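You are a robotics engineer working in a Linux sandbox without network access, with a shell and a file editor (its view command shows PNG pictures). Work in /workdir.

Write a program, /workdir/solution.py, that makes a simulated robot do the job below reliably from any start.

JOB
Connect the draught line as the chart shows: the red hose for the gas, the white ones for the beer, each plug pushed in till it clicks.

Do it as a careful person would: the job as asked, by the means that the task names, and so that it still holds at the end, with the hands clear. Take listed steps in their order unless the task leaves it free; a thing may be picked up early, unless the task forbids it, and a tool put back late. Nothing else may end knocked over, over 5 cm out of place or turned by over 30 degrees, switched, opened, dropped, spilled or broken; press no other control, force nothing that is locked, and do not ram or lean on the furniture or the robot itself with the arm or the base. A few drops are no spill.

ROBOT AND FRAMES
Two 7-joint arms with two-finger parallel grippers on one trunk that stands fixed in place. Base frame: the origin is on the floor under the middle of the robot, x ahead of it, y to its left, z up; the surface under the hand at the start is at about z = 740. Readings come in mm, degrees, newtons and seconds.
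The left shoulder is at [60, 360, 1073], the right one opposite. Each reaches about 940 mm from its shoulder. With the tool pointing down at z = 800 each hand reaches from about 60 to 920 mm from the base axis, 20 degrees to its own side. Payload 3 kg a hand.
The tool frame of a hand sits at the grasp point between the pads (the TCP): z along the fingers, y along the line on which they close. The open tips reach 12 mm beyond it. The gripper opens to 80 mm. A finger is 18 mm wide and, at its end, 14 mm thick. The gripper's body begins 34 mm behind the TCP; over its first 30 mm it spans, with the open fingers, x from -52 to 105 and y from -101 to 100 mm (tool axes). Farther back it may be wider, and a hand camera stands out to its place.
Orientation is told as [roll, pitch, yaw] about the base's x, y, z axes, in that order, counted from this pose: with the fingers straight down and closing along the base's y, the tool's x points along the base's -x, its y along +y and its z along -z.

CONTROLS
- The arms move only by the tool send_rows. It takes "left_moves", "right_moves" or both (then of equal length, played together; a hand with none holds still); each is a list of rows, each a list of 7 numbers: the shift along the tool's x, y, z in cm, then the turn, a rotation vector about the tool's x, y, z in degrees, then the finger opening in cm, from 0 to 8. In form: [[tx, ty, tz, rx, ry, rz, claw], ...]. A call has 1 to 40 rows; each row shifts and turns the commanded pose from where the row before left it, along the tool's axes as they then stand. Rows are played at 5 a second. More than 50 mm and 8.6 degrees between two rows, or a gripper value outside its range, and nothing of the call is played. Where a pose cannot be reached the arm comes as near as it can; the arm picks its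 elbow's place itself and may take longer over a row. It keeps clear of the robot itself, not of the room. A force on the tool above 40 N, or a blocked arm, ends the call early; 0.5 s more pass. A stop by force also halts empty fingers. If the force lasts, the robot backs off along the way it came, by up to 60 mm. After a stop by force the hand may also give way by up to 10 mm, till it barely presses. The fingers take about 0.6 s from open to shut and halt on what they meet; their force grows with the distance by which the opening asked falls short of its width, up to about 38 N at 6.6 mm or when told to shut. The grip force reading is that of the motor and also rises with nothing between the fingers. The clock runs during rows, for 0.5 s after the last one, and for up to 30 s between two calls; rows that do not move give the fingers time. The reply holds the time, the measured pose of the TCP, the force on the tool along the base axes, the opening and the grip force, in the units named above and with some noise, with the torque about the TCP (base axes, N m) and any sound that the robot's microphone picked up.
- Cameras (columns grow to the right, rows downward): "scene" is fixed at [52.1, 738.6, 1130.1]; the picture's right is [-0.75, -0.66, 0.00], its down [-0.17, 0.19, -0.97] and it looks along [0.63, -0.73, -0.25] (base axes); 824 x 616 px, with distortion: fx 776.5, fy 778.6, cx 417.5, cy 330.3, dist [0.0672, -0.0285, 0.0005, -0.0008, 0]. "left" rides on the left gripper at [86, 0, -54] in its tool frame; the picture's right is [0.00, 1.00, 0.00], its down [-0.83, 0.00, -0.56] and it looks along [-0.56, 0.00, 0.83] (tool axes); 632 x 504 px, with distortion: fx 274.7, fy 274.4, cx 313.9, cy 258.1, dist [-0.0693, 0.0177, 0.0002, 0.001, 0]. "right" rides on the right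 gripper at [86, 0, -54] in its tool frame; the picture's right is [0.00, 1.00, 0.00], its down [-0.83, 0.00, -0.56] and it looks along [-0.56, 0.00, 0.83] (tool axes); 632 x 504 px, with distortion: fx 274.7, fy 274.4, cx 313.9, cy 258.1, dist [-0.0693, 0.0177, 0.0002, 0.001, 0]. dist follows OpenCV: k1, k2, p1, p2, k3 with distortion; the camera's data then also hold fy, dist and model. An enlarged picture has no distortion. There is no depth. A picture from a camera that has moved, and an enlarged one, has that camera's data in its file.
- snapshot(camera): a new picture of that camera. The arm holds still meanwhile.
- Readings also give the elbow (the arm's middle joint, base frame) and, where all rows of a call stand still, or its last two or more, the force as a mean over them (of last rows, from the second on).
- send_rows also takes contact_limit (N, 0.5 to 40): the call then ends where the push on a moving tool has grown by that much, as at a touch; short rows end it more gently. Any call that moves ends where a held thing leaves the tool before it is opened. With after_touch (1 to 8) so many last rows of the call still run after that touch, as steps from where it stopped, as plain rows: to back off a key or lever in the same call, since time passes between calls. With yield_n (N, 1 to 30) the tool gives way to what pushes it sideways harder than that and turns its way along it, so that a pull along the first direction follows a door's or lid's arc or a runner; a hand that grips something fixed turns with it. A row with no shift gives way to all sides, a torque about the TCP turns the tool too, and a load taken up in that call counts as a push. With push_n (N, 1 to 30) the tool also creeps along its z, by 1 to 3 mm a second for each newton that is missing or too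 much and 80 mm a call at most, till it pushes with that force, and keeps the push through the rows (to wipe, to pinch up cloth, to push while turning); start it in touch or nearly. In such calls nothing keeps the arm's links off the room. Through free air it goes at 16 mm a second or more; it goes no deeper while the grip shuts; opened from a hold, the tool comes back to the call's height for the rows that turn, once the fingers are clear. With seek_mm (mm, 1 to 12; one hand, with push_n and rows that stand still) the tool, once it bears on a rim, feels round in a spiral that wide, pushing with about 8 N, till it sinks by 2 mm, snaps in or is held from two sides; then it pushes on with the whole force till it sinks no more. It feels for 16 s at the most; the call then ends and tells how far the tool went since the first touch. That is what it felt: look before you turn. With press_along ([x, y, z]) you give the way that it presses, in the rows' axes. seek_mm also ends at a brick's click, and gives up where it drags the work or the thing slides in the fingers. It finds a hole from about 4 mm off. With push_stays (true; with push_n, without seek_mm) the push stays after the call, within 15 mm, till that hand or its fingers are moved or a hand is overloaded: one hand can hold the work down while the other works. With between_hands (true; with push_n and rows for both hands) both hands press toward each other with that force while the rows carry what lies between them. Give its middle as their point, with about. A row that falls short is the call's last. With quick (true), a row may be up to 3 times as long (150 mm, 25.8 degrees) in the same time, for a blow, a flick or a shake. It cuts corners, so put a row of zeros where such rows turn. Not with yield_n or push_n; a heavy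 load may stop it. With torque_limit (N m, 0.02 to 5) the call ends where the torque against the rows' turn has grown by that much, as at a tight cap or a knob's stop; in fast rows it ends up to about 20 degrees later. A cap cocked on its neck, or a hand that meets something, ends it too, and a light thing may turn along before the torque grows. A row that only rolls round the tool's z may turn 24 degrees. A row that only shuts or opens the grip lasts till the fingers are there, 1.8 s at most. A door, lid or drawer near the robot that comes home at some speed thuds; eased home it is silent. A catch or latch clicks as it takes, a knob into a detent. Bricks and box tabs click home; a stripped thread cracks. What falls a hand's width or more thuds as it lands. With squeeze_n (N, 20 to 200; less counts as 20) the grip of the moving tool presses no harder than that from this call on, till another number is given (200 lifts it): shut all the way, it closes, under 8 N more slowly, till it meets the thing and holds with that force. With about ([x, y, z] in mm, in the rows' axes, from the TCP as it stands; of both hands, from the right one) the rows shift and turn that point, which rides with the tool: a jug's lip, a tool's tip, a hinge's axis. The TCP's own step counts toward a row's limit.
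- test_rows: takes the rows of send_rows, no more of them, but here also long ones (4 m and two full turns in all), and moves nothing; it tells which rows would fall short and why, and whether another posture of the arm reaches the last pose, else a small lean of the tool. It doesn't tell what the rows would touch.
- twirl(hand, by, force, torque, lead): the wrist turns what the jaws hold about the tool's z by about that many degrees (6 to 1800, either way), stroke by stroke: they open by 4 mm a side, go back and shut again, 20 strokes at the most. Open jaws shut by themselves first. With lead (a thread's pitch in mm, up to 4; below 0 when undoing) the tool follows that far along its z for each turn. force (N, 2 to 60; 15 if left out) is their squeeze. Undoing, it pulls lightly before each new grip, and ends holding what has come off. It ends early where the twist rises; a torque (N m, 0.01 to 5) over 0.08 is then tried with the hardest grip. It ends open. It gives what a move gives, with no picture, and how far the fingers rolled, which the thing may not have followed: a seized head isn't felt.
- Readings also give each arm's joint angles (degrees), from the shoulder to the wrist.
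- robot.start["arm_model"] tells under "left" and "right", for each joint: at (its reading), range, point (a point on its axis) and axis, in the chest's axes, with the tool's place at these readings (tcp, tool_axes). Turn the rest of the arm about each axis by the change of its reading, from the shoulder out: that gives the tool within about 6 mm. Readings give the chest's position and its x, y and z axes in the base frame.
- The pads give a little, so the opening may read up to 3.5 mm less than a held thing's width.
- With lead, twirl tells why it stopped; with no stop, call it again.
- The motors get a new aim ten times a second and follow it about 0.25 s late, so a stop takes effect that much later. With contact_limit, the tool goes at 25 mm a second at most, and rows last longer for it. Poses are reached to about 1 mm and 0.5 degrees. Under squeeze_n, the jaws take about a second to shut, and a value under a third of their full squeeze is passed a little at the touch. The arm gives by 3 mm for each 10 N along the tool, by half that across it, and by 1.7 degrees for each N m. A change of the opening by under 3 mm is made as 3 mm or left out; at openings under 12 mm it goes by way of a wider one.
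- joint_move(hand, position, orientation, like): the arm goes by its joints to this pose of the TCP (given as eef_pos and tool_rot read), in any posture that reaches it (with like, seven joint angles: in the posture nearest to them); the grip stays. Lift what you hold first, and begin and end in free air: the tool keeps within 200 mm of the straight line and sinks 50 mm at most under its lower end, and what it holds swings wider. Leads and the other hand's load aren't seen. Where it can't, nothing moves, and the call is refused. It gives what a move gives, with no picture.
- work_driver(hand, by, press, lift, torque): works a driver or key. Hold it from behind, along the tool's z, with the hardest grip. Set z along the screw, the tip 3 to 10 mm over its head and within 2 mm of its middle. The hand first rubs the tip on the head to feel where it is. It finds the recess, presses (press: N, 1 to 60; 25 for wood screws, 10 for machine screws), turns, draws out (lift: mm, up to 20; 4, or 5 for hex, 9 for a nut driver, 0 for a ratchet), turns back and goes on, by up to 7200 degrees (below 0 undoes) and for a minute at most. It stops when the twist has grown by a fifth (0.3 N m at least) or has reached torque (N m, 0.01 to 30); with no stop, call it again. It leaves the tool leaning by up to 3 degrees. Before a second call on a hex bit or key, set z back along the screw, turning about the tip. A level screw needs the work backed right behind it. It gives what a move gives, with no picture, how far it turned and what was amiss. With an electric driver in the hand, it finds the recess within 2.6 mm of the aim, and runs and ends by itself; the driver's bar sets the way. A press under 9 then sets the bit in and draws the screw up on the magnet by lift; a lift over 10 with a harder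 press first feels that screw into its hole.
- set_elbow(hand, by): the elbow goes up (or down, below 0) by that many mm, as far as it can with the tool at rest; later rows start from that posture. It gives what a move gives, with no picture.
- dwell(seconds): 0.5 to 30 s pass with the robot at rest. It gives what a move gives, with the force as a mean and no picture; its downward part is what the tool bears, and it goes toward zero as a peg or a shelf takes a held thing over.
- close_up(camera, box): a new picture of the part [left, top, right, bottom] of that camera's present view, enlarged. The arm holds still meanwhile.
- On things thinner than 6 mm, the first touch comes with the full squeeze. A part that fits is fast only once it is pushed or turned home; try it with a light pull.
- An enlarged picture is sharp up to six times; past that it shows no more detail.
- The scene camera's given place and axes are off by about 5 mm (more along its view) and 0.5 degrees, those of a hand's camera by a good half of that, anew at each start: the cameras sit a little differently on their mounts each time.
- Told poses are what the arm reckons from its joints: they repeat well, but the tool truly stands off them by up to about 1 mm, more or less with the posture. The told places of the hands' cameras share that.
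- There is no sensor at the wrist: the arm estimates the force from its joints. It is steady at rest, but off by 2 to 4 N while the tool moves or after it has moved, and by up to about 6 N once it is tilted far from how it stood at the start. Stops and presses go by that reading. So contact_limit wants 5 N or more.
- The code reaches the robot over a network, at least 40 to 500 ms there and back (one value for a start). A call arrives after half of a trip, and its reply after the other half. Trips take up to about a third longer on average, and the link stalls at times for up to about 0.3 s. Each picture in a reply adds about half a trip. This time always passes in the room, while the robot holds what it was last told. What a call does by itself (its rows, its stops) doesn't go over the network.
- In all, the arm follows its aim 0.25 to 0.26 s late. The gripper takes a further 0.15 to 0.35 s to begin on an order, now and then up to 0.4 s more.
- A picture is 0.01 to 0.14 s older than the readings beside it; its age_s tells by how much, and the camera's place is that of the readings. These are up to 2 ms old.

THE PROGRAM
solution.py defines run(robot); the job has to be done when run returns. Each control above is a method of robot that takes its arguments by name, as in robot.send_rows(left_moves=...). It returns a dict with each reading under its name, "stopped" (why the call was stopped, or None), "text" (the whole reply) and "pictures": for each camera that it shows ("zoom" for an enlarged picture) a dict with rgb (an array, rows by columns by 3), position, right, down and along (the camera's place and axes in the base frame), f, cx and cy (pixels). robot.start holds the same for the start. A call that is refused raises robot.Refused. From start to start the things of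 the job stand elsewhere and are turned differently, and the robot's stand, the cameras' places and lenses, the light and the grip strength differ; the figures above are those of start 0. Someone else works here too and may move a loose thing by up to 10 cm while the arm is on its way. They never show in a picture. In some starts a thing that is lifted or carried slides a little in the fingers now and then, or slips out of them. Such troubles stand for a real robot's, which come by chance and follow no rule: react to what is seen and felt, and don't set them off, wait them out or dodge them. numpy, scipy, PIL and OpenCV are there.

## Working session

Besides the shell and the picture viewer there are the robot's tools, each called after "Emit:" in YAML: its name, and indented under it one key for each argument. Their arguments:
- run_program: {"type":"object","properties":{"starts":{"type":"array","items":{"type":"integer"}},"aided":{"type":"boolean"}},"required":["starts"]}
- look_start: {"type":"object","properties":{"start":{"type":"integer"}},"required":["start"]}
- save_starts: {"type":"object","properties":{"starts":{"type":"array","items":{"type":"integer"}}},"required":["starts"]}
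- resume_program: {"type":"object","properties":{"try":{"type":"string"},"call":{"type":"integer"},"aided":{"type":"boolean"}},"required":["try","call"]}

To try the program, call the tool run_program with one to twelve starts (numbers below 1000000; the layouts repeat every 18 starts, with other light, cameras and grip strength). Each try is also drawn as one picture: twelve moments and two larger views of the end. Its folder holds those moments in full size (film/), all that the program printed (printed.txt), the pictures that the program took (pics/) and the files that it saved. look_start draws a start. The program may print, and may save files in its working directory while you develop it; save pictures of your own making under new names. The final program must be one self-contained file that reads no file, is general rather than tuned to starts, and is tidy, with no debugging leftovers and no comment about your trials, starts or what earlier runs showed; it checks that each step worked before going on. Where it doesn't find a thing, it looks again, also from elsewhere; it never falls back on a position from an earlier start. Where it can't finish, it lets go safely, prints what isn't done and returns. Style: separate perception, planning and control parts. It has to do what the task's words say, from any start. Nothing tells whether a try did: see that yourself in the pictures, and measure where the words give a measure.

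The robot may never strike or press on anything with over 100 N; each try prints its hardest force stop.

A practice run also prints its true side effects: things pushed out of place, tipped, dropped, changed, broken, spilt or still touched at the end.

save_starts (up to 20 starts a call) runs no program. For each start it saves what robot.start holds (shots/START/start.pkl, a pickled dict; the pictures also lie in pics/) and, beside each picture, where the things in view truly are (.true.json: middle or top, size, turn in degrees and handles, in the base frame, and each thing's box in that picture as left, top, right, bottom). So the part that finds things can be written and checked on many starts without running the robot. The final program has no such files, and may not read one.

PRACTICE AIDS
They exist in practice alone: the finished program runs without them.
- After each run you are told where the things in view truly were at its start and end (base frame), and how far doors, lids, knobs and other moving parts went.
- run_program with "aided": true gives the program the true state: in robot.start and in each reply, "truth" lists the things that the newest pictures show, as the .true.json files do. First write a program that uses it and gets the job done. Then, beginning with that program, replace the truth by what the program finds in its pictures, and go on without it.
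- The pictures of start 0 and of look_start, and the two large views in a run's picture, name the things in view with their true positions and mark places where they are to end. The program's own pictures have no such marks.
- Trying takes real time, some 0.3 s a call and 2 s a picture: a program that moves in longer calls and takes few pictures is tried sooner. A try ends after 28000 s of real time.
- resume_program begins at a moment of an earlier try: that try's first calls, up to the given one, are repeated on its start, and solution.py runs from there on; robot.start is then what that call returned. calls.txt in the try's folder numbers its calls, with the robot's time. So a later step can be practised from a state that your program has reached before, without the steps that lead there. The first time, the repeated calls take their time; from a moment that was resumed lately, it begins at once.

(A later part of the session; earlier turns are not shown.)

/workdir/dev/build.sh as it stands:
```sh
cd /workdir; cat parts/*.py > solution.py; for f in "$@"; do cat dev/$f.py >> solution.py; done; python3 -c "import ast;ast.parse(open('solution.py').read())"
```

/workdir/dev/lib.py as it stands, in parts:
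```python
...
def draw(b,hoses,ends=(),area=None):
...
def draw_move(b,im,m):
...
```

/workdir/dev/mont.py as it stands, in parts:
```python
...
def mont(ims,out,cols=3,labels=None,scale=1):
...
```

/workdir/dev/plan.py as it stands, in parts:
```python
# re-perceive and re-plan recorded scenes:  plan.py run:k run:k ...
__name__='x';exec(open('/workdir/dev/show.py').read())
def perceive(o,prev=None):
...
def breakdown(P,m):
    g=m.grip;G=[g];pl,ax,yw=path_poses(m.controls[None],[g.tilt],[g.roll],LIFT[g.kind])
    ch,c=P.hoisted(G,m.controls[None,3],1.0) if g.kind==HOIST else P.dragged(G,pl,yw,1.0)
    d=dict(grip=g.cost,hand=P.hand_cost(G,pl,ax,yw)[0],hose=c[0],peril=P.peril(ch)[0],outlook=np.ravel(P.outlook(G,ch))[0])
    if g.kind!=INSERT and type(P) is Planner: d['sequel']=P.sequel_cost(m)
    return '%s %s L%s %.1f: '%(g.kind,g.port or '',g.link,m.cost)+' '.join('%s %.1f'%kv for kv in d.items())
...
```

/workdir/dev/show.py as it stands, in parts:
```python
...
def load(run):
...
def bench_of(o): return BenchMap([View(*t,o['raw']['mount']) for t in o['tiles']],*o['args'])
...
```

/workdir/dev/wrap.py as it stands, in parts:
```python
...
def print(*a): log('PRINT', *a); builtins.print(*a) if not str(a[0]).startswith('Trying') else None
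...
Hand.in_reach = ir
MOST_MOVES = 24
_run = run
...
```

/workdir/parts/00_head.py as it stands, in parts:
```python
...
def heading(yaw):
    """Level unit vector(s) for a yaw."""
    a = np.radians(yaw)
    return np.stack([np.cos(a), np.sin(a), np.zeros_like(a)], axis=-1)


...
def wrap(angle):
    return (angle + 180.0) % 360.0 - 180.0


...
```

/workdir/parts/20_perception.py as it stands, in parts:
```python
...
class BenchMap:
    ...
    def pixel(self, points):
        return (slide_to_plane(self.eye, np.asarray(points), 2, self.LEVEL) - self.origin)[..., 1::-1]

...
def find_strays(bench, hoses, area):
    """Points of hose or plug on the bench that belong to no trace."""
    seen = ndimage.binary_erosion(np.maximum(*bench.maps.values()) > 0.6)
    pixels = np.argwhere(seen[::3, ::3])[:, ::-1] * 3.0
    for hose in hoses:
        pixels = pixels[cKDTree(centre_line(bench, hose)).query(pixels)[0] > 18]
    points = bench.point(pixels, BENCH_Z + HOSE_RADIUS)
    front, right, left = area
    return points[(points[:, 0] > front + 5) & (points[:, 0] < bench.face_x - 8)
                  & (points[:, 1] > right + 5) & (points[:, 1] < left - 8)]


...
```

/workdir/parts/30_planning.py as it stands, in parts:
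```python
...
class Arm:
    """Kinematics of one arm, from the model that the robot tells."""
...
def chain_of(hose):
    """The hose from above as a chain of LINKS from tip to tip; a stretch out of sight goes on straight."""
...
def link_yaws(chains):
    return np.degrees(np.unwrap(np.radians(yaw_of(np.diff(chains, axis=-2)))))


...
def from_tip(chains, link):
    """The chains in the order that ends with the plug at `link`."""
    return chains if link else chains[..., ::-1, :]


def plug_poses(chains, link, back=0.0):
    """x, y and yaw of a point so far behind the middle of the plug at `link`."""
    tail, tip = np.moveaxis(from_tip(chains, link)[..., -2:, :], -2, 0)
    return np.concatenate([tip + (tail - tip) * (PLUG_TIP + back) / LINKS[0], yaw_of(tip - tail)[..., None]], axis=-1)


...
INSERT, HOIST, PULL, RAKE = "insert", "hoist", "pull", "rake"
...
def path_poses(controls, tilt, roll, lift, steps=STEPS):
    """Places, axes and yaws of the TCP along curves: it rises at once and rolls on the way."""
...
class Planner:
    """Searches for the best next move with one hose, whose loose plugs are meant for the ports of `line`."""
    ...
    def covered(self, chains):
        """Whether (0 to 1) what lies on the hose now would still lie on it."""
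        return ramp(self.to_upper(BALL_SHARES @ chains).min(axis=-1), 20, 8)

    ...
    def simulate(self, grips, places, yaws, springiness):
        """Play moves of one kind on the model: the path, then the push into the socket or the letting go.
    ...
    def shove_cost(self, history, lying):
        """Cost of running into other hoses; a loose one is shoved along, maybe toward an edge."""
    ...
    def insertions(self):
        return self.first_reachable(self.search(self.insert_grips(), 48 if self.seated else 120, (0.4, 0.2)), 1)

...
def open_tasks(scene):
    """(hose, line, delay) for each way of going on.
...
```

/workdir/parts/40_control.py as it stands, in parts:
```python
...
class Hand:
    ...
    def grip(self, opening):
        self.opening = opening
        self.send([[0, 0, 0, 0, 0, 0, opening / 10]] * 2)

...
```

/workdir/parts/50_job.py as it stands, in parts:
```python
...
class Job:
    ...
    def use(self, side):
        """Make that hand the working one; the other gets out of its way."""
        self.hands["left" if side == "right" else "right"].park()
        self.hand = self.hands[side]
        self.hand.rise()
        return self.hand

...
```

View /workdir/view/m.png

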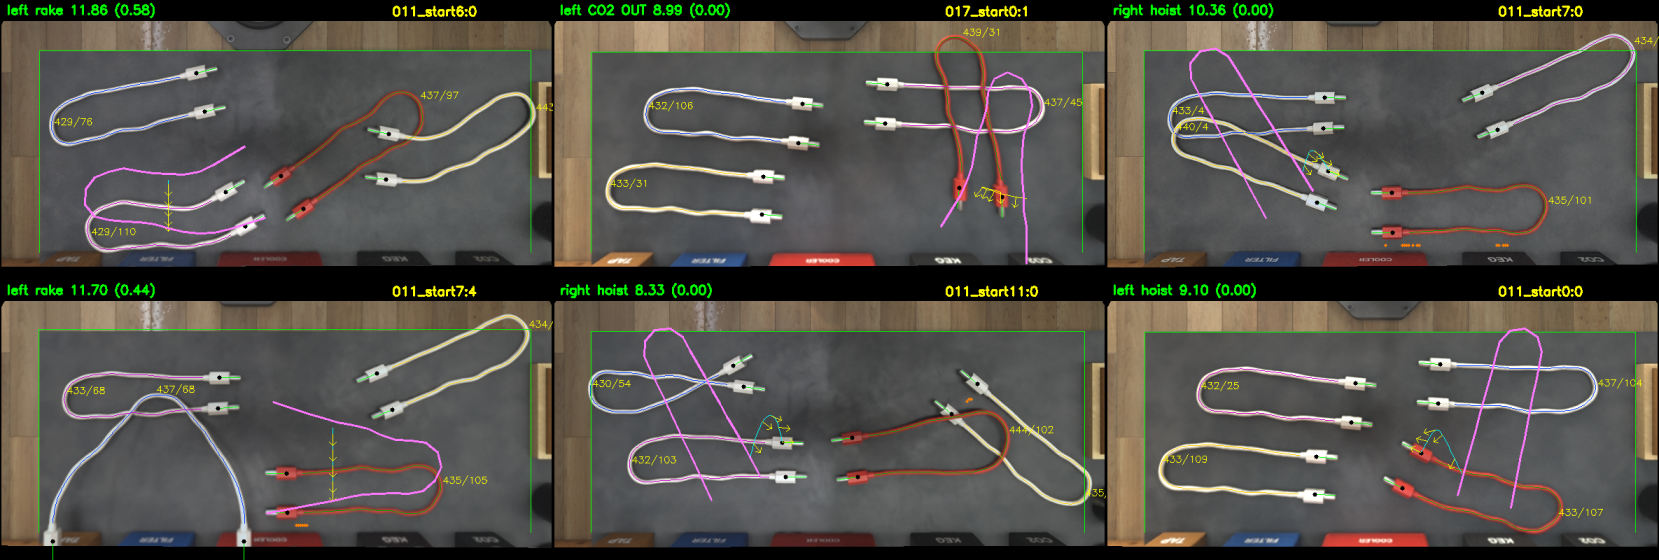

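```bash
cd /workdir && sed -i 's/(points\[:, 0\] < bench.face_x - 8)/(points[:, 0] < bench.face_x - 20)/' parts/20_perception.py && sed -i 's/^MOST_MOVES = 24/MOST_MOVES = 26/' dev/wrap.py && sh dev/build.sh wrap
```

```text
(no output)
```

Emit:
run_program:
  starts: [24,25,29,21]

```text
start 24: the program ran to its end; ended at 956 s after 466 calls; force stops 0; side effects: none; picture: runs/018_start24/film.png
truly, at the start (base frame, mm): red hose middle [481.0, 192.0, 744.0]; hose plug middle [532.0, 68.0, 748.0], turned 38.0 degrees; hose plug middle [578.0, 100.0, 748.0], turned 39.0 degrees; white hose middle [477.0, 340.0, 745.0]; hose plug middle [469.0, 219.0, 748.0], turned -92.0 degrees; hose plug middle [534.0, 215.0, 748.0], turned -6.0 degrees; white hose middle [604.0, -114.0, 744.0]; hose plug middle [550.0, -4.0, 748.0], turned 35.0 degrees; hose plug middle [599.0, 24.0, 748.0], turned 37.0 degrees; white hose middle [439.0, -168.0, 744.0]; hose plug middle [383.0, -45.0, 748.0], turned 16.0 degrees; hose plug middle [438.0, -34.0, 748.0], turned 16.0 degrees; notched divider middle [465.0, 445.0, 780.0], turned 0.0 degrees; stubby bottle middle [597.0, 457.0, 824.0], turned -15.0 degrees; stubby bottle middle [597.0, 543.0, 824.0], turned -40.0 degrees; stubby bottle middle [683.0, 457.0, 824.0], turned -65.0 degrees
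truly, at the end (base frame, mm): red hose middle [501.0, 301.0, 770.0]; hose plug middle [629.0, 249.0, 792.0], turned -90.0 degrees; hose plug middle [629.0, 350.0, 792.0], turned -90.0 degrees; white hose middle [520.0, 56.0, 774.0]; hose plug middle [629.0, -76.0, 792.0], turned -87.0 degrees; hose plug middle [629.0, 201.0, 792.0], turned 89.0 degrees; white hose middle [516.0, -88.0, 768.0]; hose plug middle [629.0, 23.0, 792.0], turned -66.0 degrees; hose plug middle [629.0, -220.0, 792.0], turned -90.0 degrees; white hose middle [510.0, -17.0, 768.0]; hose plug middle [629.0, 87.0, 792.0], turned -17.0 degrees; hose plug middle [629.0, -124.0, 792.0], turned 89.0 degrees; notched divider middle [465.0, 445.0, 780.0], turned 0.0 degrees; thumb nut middle [412.0, 530.0, 747.0], turned -90.0 degrees; thumb nut middle [412.0, 585.0, 747.0], turned -90.0 degrees; locking peg middle [467.0, 546.0, 749.0], turned -90.0 degrees
All four lines are connected.
rhIhpppppIppIppIppIpIII cpu 122

start 25: the program ran to its end; ended at 602 s after 274 calls; force stops 0; side effects: none; picture: runs/018_start25/film.png
truly, at the start (base frame, mm): red hose middle [679.0, 256.0, 744.0]; hose plug middle [653.0, 124.0, 748.0], turned 4.0 degrees; hose plug middle [709.0, 125.0, 748.0], turned 4.0 degrees; white hose middle [488.0, 384.0, 744.0]; hose plug middle [513.0, 252.0, 748.0], turned 27.0 degrees; hose plug middle [565.0, 273.0, 748.0], turned 27.0 degrees; white hose middle [598.0, -89.0, 747.0]; hose plug middle [624.0, 42.0, 749.0], turned -157.0 degrees; hose plug middle [667.0, 25.0, 748.0], turned 158.0 degrees; white hose middle [543.0, -95.0, 744.0]; hose plug middle [518.0, 37.0, 748.0], turned 7.0 degrees; hose plug middle [561.0, 35.0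, 748.0], turned 12.0 degrees; notched divider middle [565.0, 495.0, 780.0], turned 0.0 degrees; stubby bottle middle [697.0, 507.0, 824.0], turned -15.0 degrees; stubby bottle middle [783.0, 507.0, 824.0], turned -65.0 degrees; stubby bottle middle [697.0, 593.0, 824.0], turned -40.0 degrees
truly, at the end (base frame, mm): red hose middle [601.0, 351.0, 771.0]; hose plug middle [729.0, 299.0, 792.0], turned -89.0 degrees; hose plug middle [729.0, 400.0, 792.0], turned -90.0 degrees; white hose middle [619.0, 113.0, 774.0]; hose plug middle [729.0, -26.0, 792.0], turned 94.0 degrees; hose plug middle [729.0, 251.0, 792.0], turned 88.0 degrees; white hose middle [614.0, -47.0, 768.0]; hose plug middle [729.0, 73.0, 792.0], turned 100.0 degrees; hose plug middle [727.0, -170.0, 792.0], turned -56.0 degrees; white hose middle [610.0, 32.0, 768.0]; hose plug middle [729.0, 137.0, 792.0], turned -81.0 degrees; hose plug middle [729.0, -74.0, 792.0], turned 64.0 degrees; notched divider middle [565.0, 495.0, 780.0], turned 0.0 degrees; thumb nut middle [512.0, 580.0, 747.0], turned -90.0 degrees; thumb nut middle [512.0, 635.0, 747.0], turned -90.0 degrees; locking peg middle [567.0, 596.0, 749.0], turned -90.0 degrees
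All four lines are connected.
hIIrhpIIIIII cpu 52

start 29: the program ran to its end; ended at 860 s after 393 calls; force stops 0; side effects: none; picture: runs/018_start29/film.png
truly, at the start (base frame, mm): red hose middle [664.0, 126.0, 751.0]; hose plug middle [654.0, -8.0, 748.0], turned 14.0 degrees; hose plug middle [709.0, 0.0, 748.0], turned 21.0 degrees; white hose middle [680.0, 252.0, 744.0]; hose plug middle [575.0, 169.0, 748.0], turned -36.0 degrees; hose plug middle [617.0, 133.0, 748.0], turned -28.0 degrees; white hose middle [684.0, -228.0, 744.0]; hose plug middle [660.0, -99.0, 748.0], turned 3.0 degrees; hose plug middle [707.0, -94.0, 748.0], turned 6.0 degrees; white hose middle [583.0, -285.0, 745.0]; hose plug middle [549.0, -166.0, 751.0], turned -62.0 degrees; hose plug middle [581.0, -153.0, 748.0], turned 168.0 degrees; stubby bottle middle [751.0, 366.0, 824.0], turned -17.0 degrees; notched divider middle [615.0, 345.0, 780.0], turned 0.0 degrees; stubby bottle middle [833.0, 357.0, 824.0], turned -65.0 degrees; stubby bottle middle [747.0, 443.0, 824.0], turned -40.0 degrees
truly, at the end (base frame, mm): red hose middle [651.0, 200.0, 772.0]; hose plug middle [779.0, 149.0, 792.0], turned -90.0 degrees; hose plug middle [779.0, 250.0, 792.0], turned -89.0 degrees; white hose middle [714.0, -129.0, 770.0]; hose plug middle [779.0, -224.0, 792.0], turned -63.0 degrees; hose plug middle [779.0, -13.0, 792.0], turned -165.0 degrees; white hose middle [674.0, -212.0, 767.0]; hose plug middle [779.0, -77.0, 792.0], turned -80.0 degrees; hose plug middle [779.0, -320.0, 792.0], turned -98.0 degrees; white hose middle [670.0, -38.0, 778.0]; hose plug middle [779.0, -176.0, 792.0], turned -90.0 degrees; hose plug middle [779.0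, 101.0, 792.0], turned -121.0 degrees; thumb nut middle [562.0, 485.0, 747.0], turned -90.0 degrees; thumb nut middle [562.0, 430.0, 747.0], turned -90.0 degrees
All four lines are connected.
hIIhhh!IIpIrIh!h!h!h!pII!pI cpu 156

start 21: the program ran to its end; ended at 1090 s after 505 calls; force stops 1, the hardest at 40 N; side effects: none; picture: runs/018_start21/film.png
truly, at the start (base frame, mm): red hose middle [577.0, 343.0, 744.0]; hose plug middle [609.0, 213.0, 748.0], turned 30.0 degrees; hose plug middle [659.0, 236.0, 748.0], turned 32.0 degrees; white hose middle [609.0, 254.0, 752.0]; hose plug middle [521.0, 153.0, 748.0], turned -17.0 degrees; hose plug middle [572.0, 128.0, 748.0], turned -30.0 degrees; white hose middle [697.0, -199.0, 744.0]; hose plug middle [662.0, -70.0, 748.0], turned 7.0 degrees; hose plug middle [717.0, -67.0, 748.0], turned 7.0 degrees; white hose middle [561.0, -106.0, 744.0]; hose plug middle [493.0, 10.0, 748.0], turned 22.0 degrees; hose plug middle [547.0, 27.0, 748.0], turned 22.0 degrees; notched divider middle [565.0, 445.0, 780.0], turned 0.0 degrees; stubby bottle middle [697.0, 457.0, 824.0], turned -15.0 degrees; thumb nut middle [512.0, 530.0, 747.0], turned -90.0 degrees; locking peg middle [567.0, 546.0, 749.0], turned -90.0 degrees
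truly, at the end (base frame, mm): red hose middle [576.0, 333.0, 761.0]; hose plug middle [636.0, 196.0, 749.0], turned -140.0 degrees; hose plug middle [729.0, 350.0, 792.0], turned -91.0 degrees; white hose middle [618.0, 65.0, 774.0]; hose plug middle [729.0, -76.0, 792.0], turned -93.0 degrees; hose plug middle [729.0, 201.0, 792.0], turned 151.0 degrees; white hose middle [615.0, -98.0, 768.0]; hose plug middle [729.0, 23.0, 792.0], turned -94.0 degrees; hose plug middle [729.0, -220.0, 792.0], turned -91.0 degrees; white hose middle [610.0, -18.0, 770.0]; hose plug middle [729.0, 87.0, 792.0], turned -90.0 degrees; hose plug middle [729.0, -124.0, 792.0], turned 75.0 degrees; notched divider middle [565.0, 445.0, 780.0], turned 0.0 degrees; thumb nut middle [512.0, 530.0, 747.0], turned -90.0 degrees; locking peg middle [567.0, 546.0, 749.0], turned -90.0 degrees
Not done: CO2 OUT to KEG GAS
hhhhhhrhIpIhhhhIIppIII!hIpI! cpu 118
```

```bash
cd /workdir; export OMP_NUM_THREADS=1; cat > dev/show2.py <<'EOF'
# compact montage: show2.py run k k k ... (or a-b)
__name__='x';exec(open('/workdir/dev/show.py').read())
st,O=load('runs/'+sys.argv[1]);K=[]
for a in sys.argv[2:]: K+=list(range(int(a.split('-')[0]),int(a.split('-')[-1])+1))
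ims=[]
for k in K:
    if k>=len(O): continue
    o=O[k];b=bench_of(o);s=o['scene'];im=draw(b,s.hoses,[e for h in s.hoses for e in h.ends if e],s.area).copy()
    for u in b.pixel(s.strays).astype(int).tolist() if len(s.strays) else (): cv2.circle(im,u,2,(0,128,255),-1)
    if o['move']: im[:60]=0;draw_move(b,im,o['move']);im[60:90]=im[5:35]
    cv2.putText(im,'%d %s %s'%(k,'' if o.get('ok',True) else 'FAIL',''.join('%d<%d '%(i,s.hoses.index(u)) for i,h in enumerate(s.hoses) for u in h.beneath)),(430,84),0,.7,(0,255,255),2)
    ims.append(im[60:425,30:])
n=len(ims);mont(ims,'view/m.png',2 if n<=4 else 3,scale=1 if n<=4 else .66)
EOF
grep -E "PRINT" runs/018_start*/log.txt | cut -c1-150; python3 dev/show2.py 018_start21 0-14
```

```text
runs/018_start21/log.txt:PRINT Trying anew: the hose has caught on something or slipped
runs/018_start21/log.txt:PRINT Trying anew: the hose has caught on something or slipped
runs/018_start21/log.txt:PRINT Not done: CO2 OUT to KEG GAS
runs/018_start24/log.txt:PRINT All four lines are connected.
runs/018_start25/log.txt:PRINT All four lines are connected.
runs/018_start29/log.txt:PRINT Trying anew: the right hand cannot get there: it found no way there; nothing moved
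runs/018_start29/log.txt:PRINT Trying anew: the fingers met something
runs/018_start29/log.txt:PRINT Trying anew: the fingers met something
runs/018_start29/log.txt:PRINT Trying anew: the fingers met something
runs/018_start29/log.txt:PRINT Trying anew: the fingers met something
runs/018_start29/log.txt:PRINT Trying anew: the fingers met something
runs/018_start29/log.txt:PRINT All four lines are connected.
```

View /workdir/view/m.png

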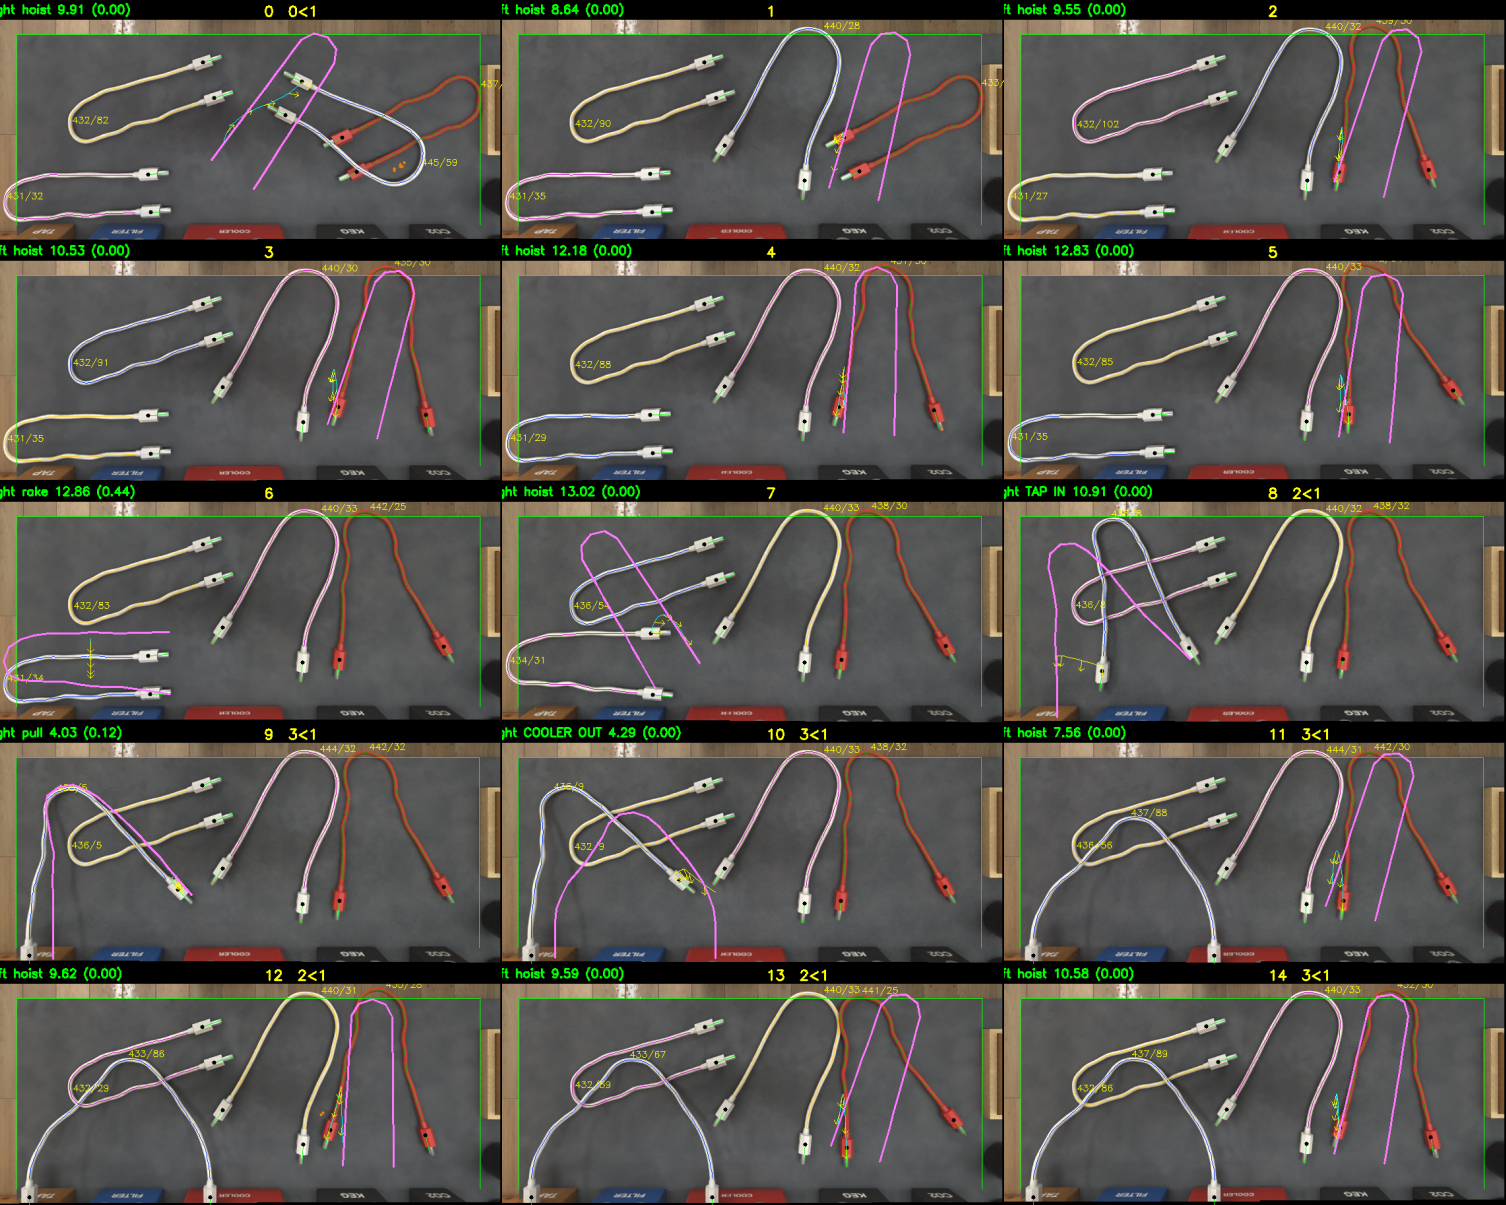

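```bash
cd /workdir && export OMP_NUM_THREADS=1; cat > dev/land.py <<'EOF'
__name__='x';exec(open('/workdir/dev/show.py').read())
import matplotlib;matplotlib.use('Agg')
EOF
cat > dev/land.py <<'EOF'
__name__='x';exec(open('/workdir/dev/show.py').read())
im=np.zeros((330,420,3),np.uint8);ALL=[]
for run in sys.argv[1:]:
    st,O=load(run)
    for k,(o,n) in enumerate(zip(O,O[1:])):
        m=o['move']
        if not m or not o['ok'] or m.grip.kind!=HOIST: continue
        g=m.grip;want=plug_poses(m.outcome,g.link)
        c=[(np.linalg.norm(e.centre[:2]-want[:2]),h,i) for h in n['scene'].hoses if None not in h.ends for i,e in enumerate(h.ends)]
        d,h,i=min(c,key=lambda c:c[0]);ch=chain_of(h)[::-1 if i else 1]
        sign=np.sign(np.diff(link_yaws(from_tip(m.outcome,g.link)[::-1])).sum())
        rel=lambda c:np.c_[(c-want[:2])@heading(want[2])[:2],-sign*(c-want[:2])@heading(want[2]+90)[:2]]
        r=rel(ch);old=chain_of(m.hose);ALL.append(r)
        print(run[9:],k,h.colour,'tilt',int(g.tilt),'flip',int(abs(wrap(m.controls[3,2]-want[2]))>90),'turned',int(m.controls[3,2]-m.controls[0,2]),'held',plug_poses(r,0),'free',plug_poses(r,21),'was wide',int(np.linalg.norm(plug_poses(old,0)[:2]-plug_poses(old,21)[:2])),'apex',r[11])
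        cv2.polylines(im,[np.int32(r+[300,60])],False,(60,60,255) if h.colour=='red' else (255,255,255))
cv2.polylines(im,[np.int32(rel(m.outcome)+[300,60])],False,(0,255,0),2)
cv2.imwrite('view/m.png',cv2.resize(im,None,fx=1.6,fy=1.6));pickle.dump(ALL,open('/tmp/land.pkl','wb'))
EOF
python3 dev/land.py runs/018_*
```

```text
start21 0 white tilt 0 flip 1 turned 77 held [-1.   0.4  3.2] free [-29.5 128.4  31.2] was wide 55 apex [-225.6   15.5]
start21 1 red tilt 0 flip 0 turned 45 held [2.2 2.9 6.8] free [-39.1 131.4  38.8] was wide 55 apex [-224.4   -6.9]
start21 2 red tilt 0 flip 0 turned -9 held [1.5 1.9 1.6] free [-28.9 131.3  27.6] was wide 134 apex [-223.6   11.8]
start21 3 red tilt 0 flip 0 turned -1 held [-2.1  3.2  3.4] free [-40.8 140.4  33.4] was wide 132 apex [-225.8    7.9]
start21 4 red tilt 0 flip 0 turned 10 held [-0.5  1.3  4.9] free [-48.4 155.2  42.4] was wide 142 apex [-228.7    4.4]
start21 5 red tilt 0 flip 0 turned -9 held [0.6 1.5 3.7] free [-43.1 153.6  41.2] was wide 161 apex [-226.6    7.4]
start21 7 white tilt 0 flip 0 turned -56 held [-1.   2.6  1.7] free [-44.1 131.9  39.7] was wide 92 apex [-231.5   -1.3]
start21 11 red tilt 0 flip 0 turned -13 held [0.4 1.6 1.8] free [-36.8 140.9  31.8] was wide 157 apex [-225.2    8.9]
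start21 12 red tilt 0 flip 0 turned 13 held [1.9 0.9 3.5] free [-50.2 158.4  43. ] was wide 144 apex [-227.6    5.3]
start21 13 red tilt 0 flip 0 turned -19 held [-0.7 -0.5  2.6] free [-32.9 131.7  28.6] was wide 165 apex [-224.7    8.7]
start21 14 red tilt 0 flip 0 turned 3 held [0.7 1.1 3.6] free [-50.1 139.1  43.1] was wide 136 apex [-225.4  -12. ]
start21 22 red tilt 25 flip 0 turned 13 held [4.4 2.8 1.2] free [-28.1 137.5  29.2] was wide 48 apex [-225.    11.5]
start24 1 white tilt 0 flip 0 turned -96 held [ 0.2  2.5 -4.5] free [-21.9 113.7  23.5] was wide 104 apex [-214.4  -27.3]
start24 3 white tilt 0 flip 0 turned -172 held [4.9 0.7 4.1] free [ 4.5 87.7  9.6] was wide 169 apex [-219.5   33.2]
start25 0 white tilt 0 flip 0 turned -41 held [-1.6  4.7  1.9] free [-25.6 116.5  31.9] was wide 47 apex [-230.4   10.5]
start25 4 red tilt 0 flip 0 turned 90 held [ 0.7  0.9 -0.3] free [ 9.3 67.6  5.7] was wide 125 apex [-217.6   44.7]
start29 0 white tilt 0 flip 0 turned -64 held [-0.9 -1.8  0.5] free [-1.9 98.4 15.5] was wide 48 apex [-225.9   37.9]
start29 3 red tilt 25 flip 0 turned 106 held [1.7 2.3 4.3] free [-18.4 103.9  23.3] was wide 56 apex [-218.     2.9]
start29 4 white tilt 0 flip 0 turned 190 held [3.4 0.5 2.1] free [-6.5 96.9 19.1] was wide 56 apex [-226.1   13.4]
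```

View /workdir/view/m.png

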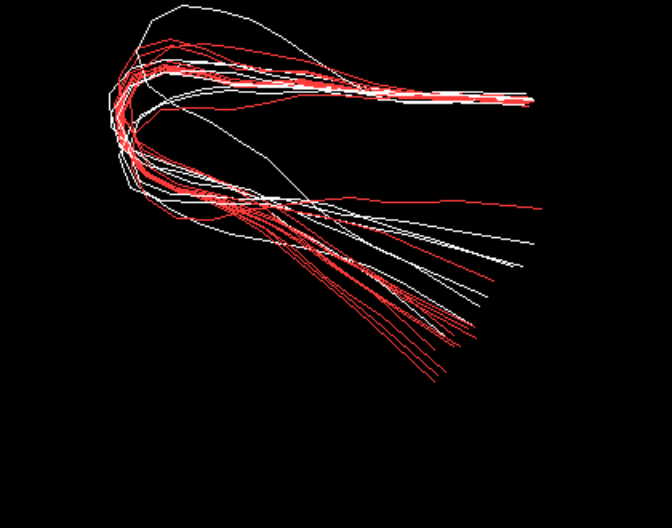

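```bash
cd /workdir && export OMP_NUM_THREADS=1; python3 dev/show2.py 018_start24 3-17; cp view/m.png view/a.png;  python3 dev/show2.py 018_start29 3-20
```

```text
(no output)
```

View /workdir/view/a.png

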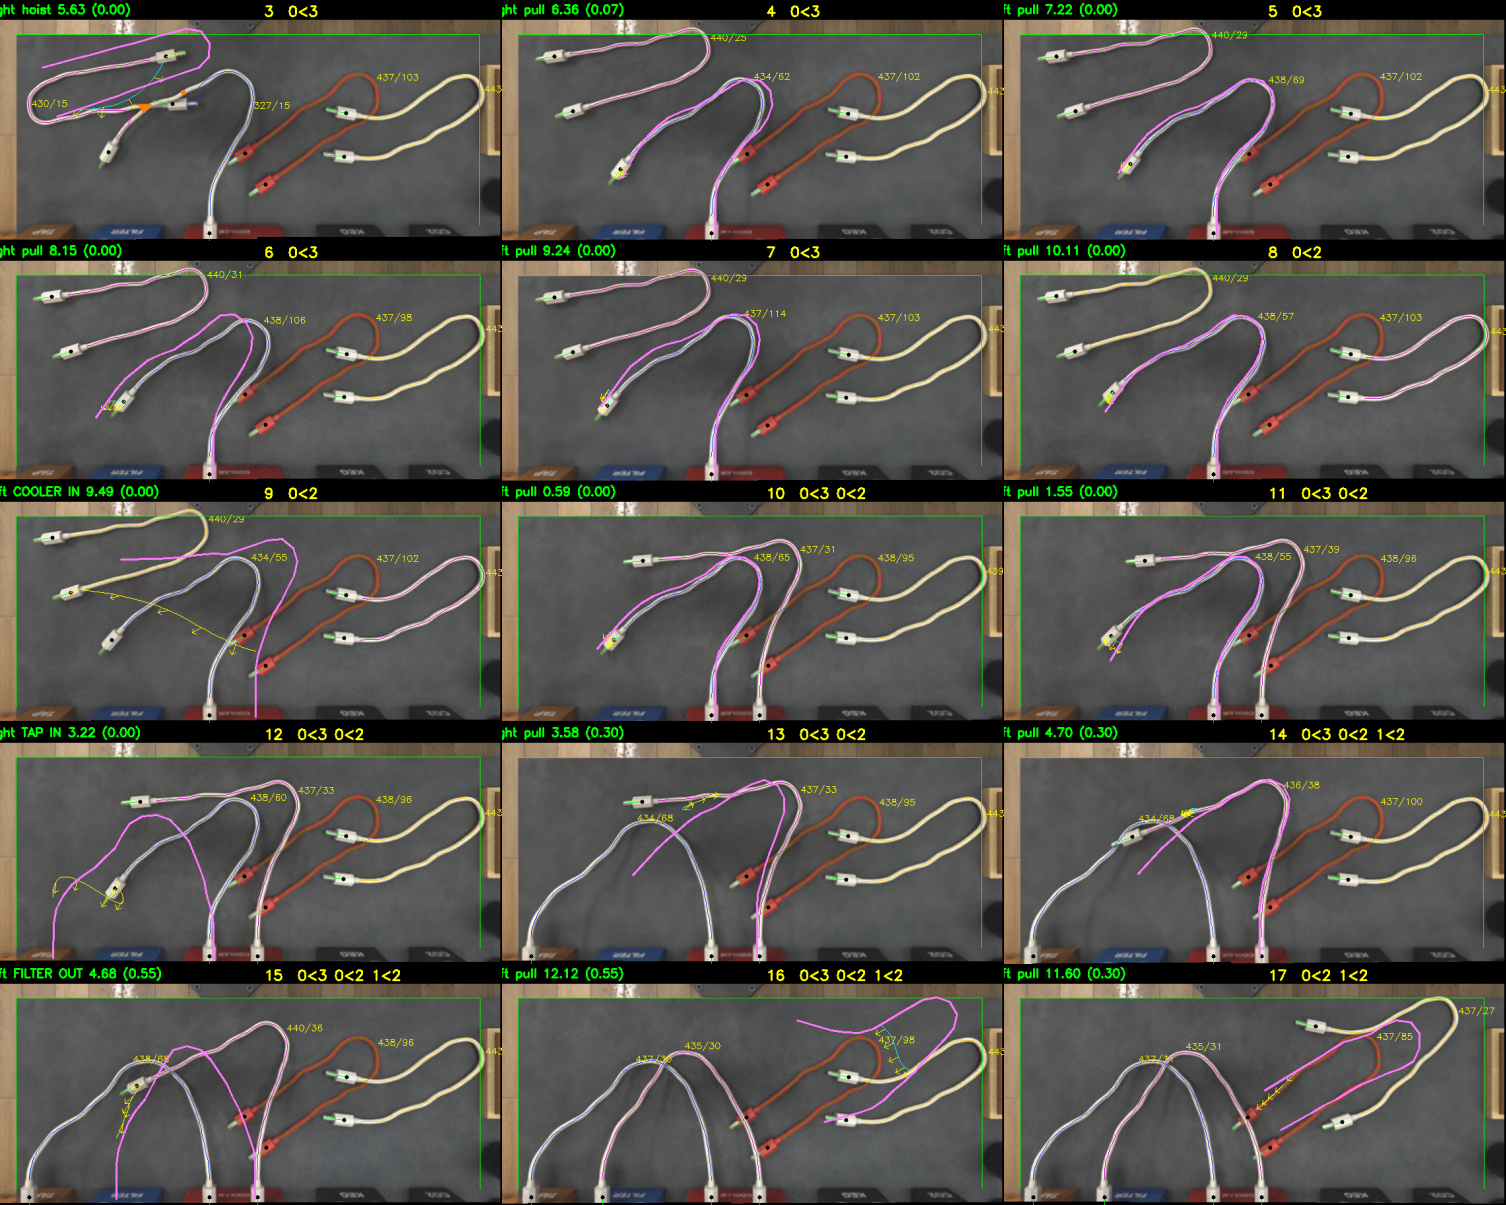

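View /workdir/view/m.png

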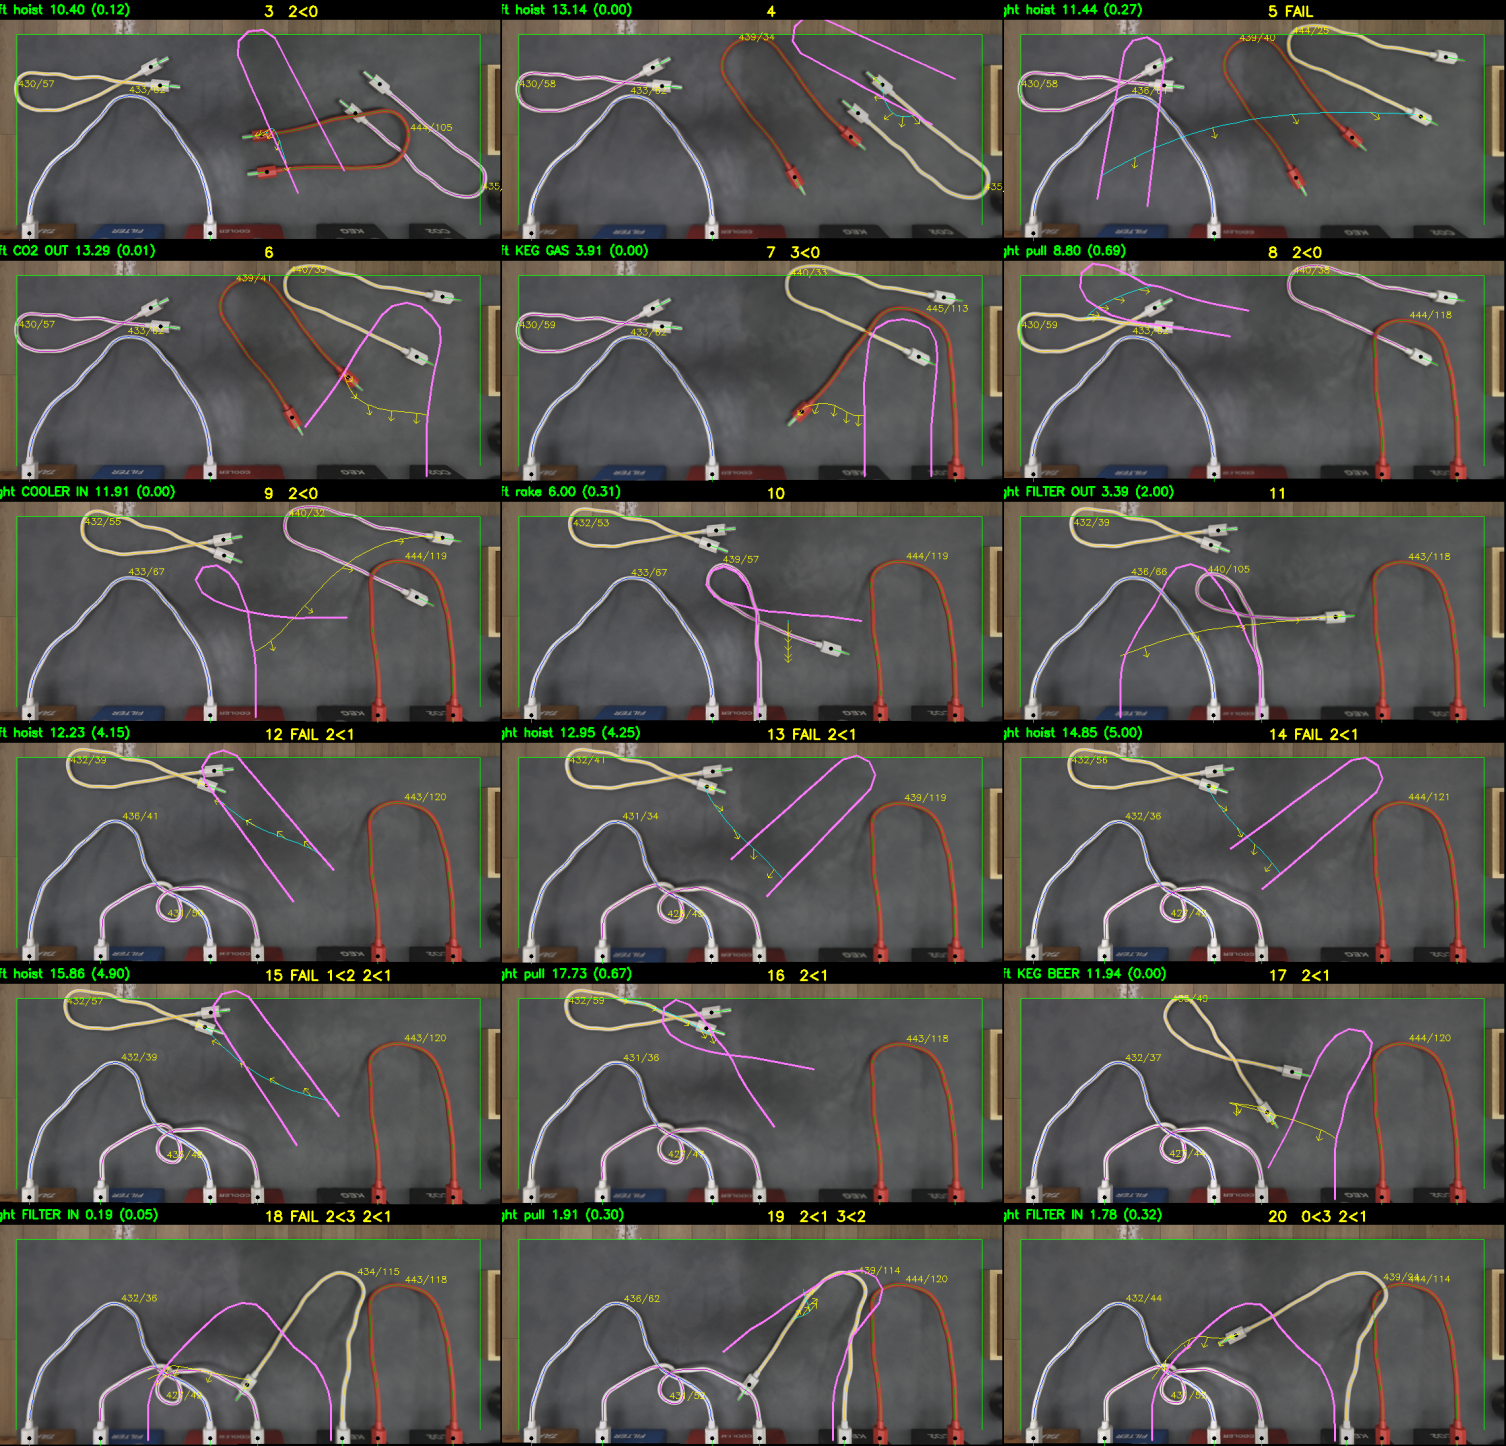

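```bash
cd /workdir && export OMP_NUM_THREADS=1; cat > dev/t22.py <<'EOF'
exec(open('/workdir/dev/plan.py').read())
for a in sys.argv[1:]:
    run,k=a.split(':');k=int(k);st,O=load('runs/'+run);arms={s:Arm(st,s) for s in('left','right')};sc=O[k]['scene']
    h,line,_=min(open_tasks(sc),key=lambda t:t[2]);P=Planner(sc,h,line,arms,[],np.random.default_rng(0))
    for m in P.insertions():
        g=m.grip;G=[g]*3;pl,ax,yw=path_poses(np.array([m.controls]*3),[g.tilt]*3,[g.roll]*3,60.)
        H,ly,ts=P.simulate(G,pl,yw,np.array([1,.6,1.6]));H=np.r_[np.broadcast_to(P.chain,H[:1].shape),H]
        print(a,breakdown(P,m),'| shove',P.shove_cost(H,ly),'short',ts,'kink',np.abs(np.diff(link_yaws(H[::4]))).max(axis=(0,2)),'cov',P.covered(P.chain),'cert',int(h.certainty))
EOF
python3 dev/t22.py 018_start24:4 018_start24:6 018_start24:10 018_start24:13 018_start24:15 018_start21:9 018_start29:7; python3 dev/show2.py 018_start21 17-25; grep -n -B3 -A3 "stopped" runs/018_start21/log.txt | grep -v "^--" | cut -c1-230 | tail -32
```

```text
018_start24:4 insert TAP IN L21 5.7: grip 0.0 hand 0.1 hose 5.6 peril 0.0 outlook 0.0 | shove [5.6 5.6 5.6] short [0.4 0.3 0.4] kink [37.1 37.1 37.1] cov 0.0 cert 62
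018_start24:6 insert TAP IN L21 6.0: grip 0.0 hand 0.2 hose 5.8 peril 0.0 outlook 0.0 | shove [5.8 5.8 5.8] short [0.4 0.3 0.4] kink [38.5 38.5 38.5] cov 0.0 cert 106
018_start24:10 insert TAP IN L21 2.6: grip 0.0 hand 0.1 hose 2.4 peril 0.0 outlook 0.0 | shove [2.4 2.4 2.4] short [0.4 0.3 0.4] kink [37.6 37.6 37.6] cov 0.0 cert 65
018_start24:15 insert FILTER OUT L21 0.7: grip 0.6 hand 0.1 hose 0.0 peril 0.0 outlook 0.0 | shove [0. 0. 0.] short [0.3 0.3 0.4] kink [43.4 43.4 43.4] cov 0.0 cert 36
018_start21:9 insert COOLER OUT L21 0.1: grip 0.0 hand 0.1 hose 0.0 peril 0.0 outlook 0.0 | shove [0. 0. 0.] short [0.4 0.3 0.4] kink [46.8 46.8 46.8] cov 0.0 cert 5
018_start29:7 insert KEG GAS L21 0.1: grip 0.0 hand 0.1 hose 0.0 peril 0.0 outlook 0.0 | shove [0. 0. 0.] short [0.3 0.3 0.3] kink [33.4 33.5 33.4] cov 0.0 cert 113
385:   877.1 r [ 722.1 -123.5  799.1] [0.0, -23.5, 0.0] F [-2.0, 1.3, 0.7] w 15.9 J [49, 49, -28, 103, 38, 13, -2] the right tool went since the first touch: [11.7, 0.3, 0.7] heard: snap stops so far: 1, the hardest at 40 N stoppe
386-   878.3 r [ 722.  -123.5  798.1] [0.0, -23.5, 0.0] F [-1.0, 0.4, 2.4] w 24.9 J [49, 49, -28, 103, 38, 13, -2] stops so far: 1, the hardest at 40 N
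387-   879.7 r [ 702.3 -123.6  844.5] [0.0, -23.5, 0.1] F [0.4, 0.9, 2.1] w 24.9 J [54, 42, -32, 110, 36, 14, 0] stops so far: 1, the hardest at 40 N
388-   881.1 r [ 702.6 -124.   989.7] [0.0, -23.5, 0.0] F [0.6, -1.2, 1.2] w 24.9 J [67, 29, -49, 111, 24, 28, 6] stops so far: 1, the hardest at 40 N
402-   907.4 r [655.   88.1 816. ] [-0.2, -30.3, 0.1] F [-1.2, -0.9, 1.0] w 15.9 J [81, 64, -47, 92, 45, 21, 20] stops so far: 1, the hardest at 40 N
403-   909.1 r [677.6  87.4 798.1] [0.3, -30.0, -0.1] F [-0.3, -0.8, 1.5] w 15.9 J [77, 68, -47, 86, 47, 23, 19] stops so far: 1, the hardest at 40 N
404-   910.4 r [694.3  87.1 798.5] [0.3, -30.0, 0.0] F [-0.3, -1.2, 2.8] w 15.9 J [74, 69, -47, 83, 46, 24, 19] stops so far: 1, the hardest at 40 N
405:   915.1 r [714.3  87.9 799.4] [-1.0, -28.6, 0.2] F [-1.6, -1.4, 1.8] w 15.8 J [71, 72, -47, 76, 44, 29, 21] the right tool went since the first touch: [11.1, 0.1, 0.5] heard: snap stops so far: 1, the hardest at 40 N stopped 
406-   917.0 r [714.7  88.  799. ] [-1.0, -28.7, 0.2] F [0.1, -1.2, 2.8] w 24.8 J [71, 72, -47, 76, 44, 29, 21] stops so far: 1, the hardest at 40 N
407-   918.5 r [691.4  88.4 842.7] [-1.0, -28.6, 0.2] F [0.1, -0.8, 0.4] w 24.8 J [76, 65, -49, 85, 43, 29, 21] stops so far: 1, the hardest at 40 N
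408-   919.9 r [690.9  88.2 990.2] [-1.1, -28.6, 0.2] F [-0.3, -0.5, 1.6] w 24.8 J [81, 53, -59, 86, 36, 40, 21] stops so far: 1, the hardest at 40 N
419-   934.7 l [597.1 290.5 806.1] [0.0, -25.0, 42.4] F [0.7, -0.1, 0.6] w 25.0 J [37, 28, -30, 133, -43, 8, 97] stops so far: 1, the hardest at 40 N
420-   937.3 l [597.1 291.  756.4] [0.0, -25.0, 42.4] F [-1.0, -0.4, 0.7] w 25.0 J [39, 38, -32, 130, -43, 2, 101] stops so far: 1, the hardest at 40 N
421-   938.7 l [597.  290.9 755.9] [0.0, -25.0, 42.1] F [-0.5, -0.2, 1.3] w 15.9 J [39, 38, -32, 130, -43, 2, 100] stops so far: 1, the hardest at 40 N
422:   940.6 l [597.9 291.8 791.7] [-0.1, -25.0, 42.6] F [-0.4, -0.6, 1.7] w 0.0 J [38, 31, -31, 133, -43, 6, 97] stops so far: 1, the hardest at 40 N stopped in row 3 (left hand): the held thing left the tool; the commanded pose 
423-   941.8 l [597.9 291.8 791.4] [0.0, -25.0, 42.6] F [-0.2, -0.7, 1.3] w 25.0 J [38, 31, -31, 132, -43, 6, 97] stops so far: 1, the hardest at 40 N
424-   943.5 l [597.4 291.8 990. ] [-0.1, -25.0, 42.6] F [0.7, 1.0, 0.7] w 25.0 J [37, 0, -28, 135, -36, 34, 81] stops so far: 1, the hardest at 40 N
425-PRINT Trying anew: the hose has caught on something or slipped
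457-   1024.6 l [662.6 346.9 815.4] [30.3, -22.1, -12.3] F [1.3, 0.1, 0.0] w 15.7 J [51, 43, -48, 127, -29, 1, 39] stops so far: 1, the hardest at 40 N
458-   1026.3 l [684.2 346.4 796.8] [30.2, -22.1, -12.3] F [-1.2, -0.4, 1.0] w 15.7 J [46, 47, -44, 121, -27, 2, 39] stops so far: 1, the hardest at 40 N
459-   1027.6 l [701.2 346.5 796.9] [30.2, -22.1, -12.3] F [1.0, -1.3, 0.9] w 15.7 J [43, 47, -42, 118, -27, 4, 38] stops so far: 1, the hardest at 40 N
460:   1034.3 l [721.8 345.8 798.2] [30.0, -18.1, -10.2] F [-1.6, -0.8, -0.2] w 15.7 J [37, 46, -36, 111, -25, 13, 33] the left tool went since the first touch: [11.9, -0.9, 1.9] heard: snap stops so far: 1, the hardest at 40 N st
461-   1035.7 l [721.8 346.  797.2] [30.0, -18.1, -10.2] F [-0.5, -1.4, -0.9] w 24.8 J [37, 46, -36, 111, -25, 13, 33] stops so far: 1, the hardest at 40 N
462-   1037.3 l [704.3 323.6 839.3] [30.0, -18.1, -10.2] F [0.2, -0.3, 0.4] w 24.8 J [43, 39, -38, 116, -26, 17, 33] stops so far: 1, the hardest at 40 N
463-   1038.7 l [704.6 323.8 989.4] [30.0, -18.0, -10.2] F [-0.2, -0.2, -0.4] w 24.8 J [47, 20, -42, 116, -29, 33, 26] stops so far: 1, the hardest at 40 N
489-   1078.0 l [587.7 183.8 806.5] [0.1, -24.9, -62.8] F [-0.3, 0.2, 1.4] w 24.8 J [-13, 30, 32, 132, 36, 5, -86] stops so far: 1, the hardest at 40 N
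490-   1080.6 l [587.9 184.1 755.8] [0.0, -24.9, -62.8] F [1.5, 0.6, 1.4] w 24.8 J [-13, 39, 32, 129, 35, 0, -88] stops so far: 1, the hardest at 40 N
491-   1082.0 l [588.  184.2 755.7] [0.0, -24.9, -62.8] F [1.7, 0.6, 1.3] w 16.8 J [-13, 39, 32, 129, 35, 0, -88] stops so far: 1, the hardest at 40 N
492:   1084.9 l [587.4 184.3 816.2] [0.2, -24.9, -64.2] F [1.0, 1.2, 0.9] w 0.0 J [-13, 28, 31, 133, 37, 7, -87] stops so far: 1, the hardest at 40 N stopped in row 4 (left hand): the held thing left the tool; the commanded pose i
493-   1086.3 l [587.5 184.2 815.6] [0.1, -24.9, -64.2] F [1.6, 1.1, 0.5] w 25.0 J [-13, 28, 31, 133, 37, 7, -87] stops so far: 1, the hardest at 40 N
494-   1087.9 l [587.1 184.7 990.1] [0.1, -24.9, -64.1] F [0.6, 0.6, -1.0] w 25.0 J [-14, 2, 30, 133, 34, 31, -75] stops so far: 1, the hardest at 40 N
495-PRINT Trying anew: the hose has caught on something or slipped
```

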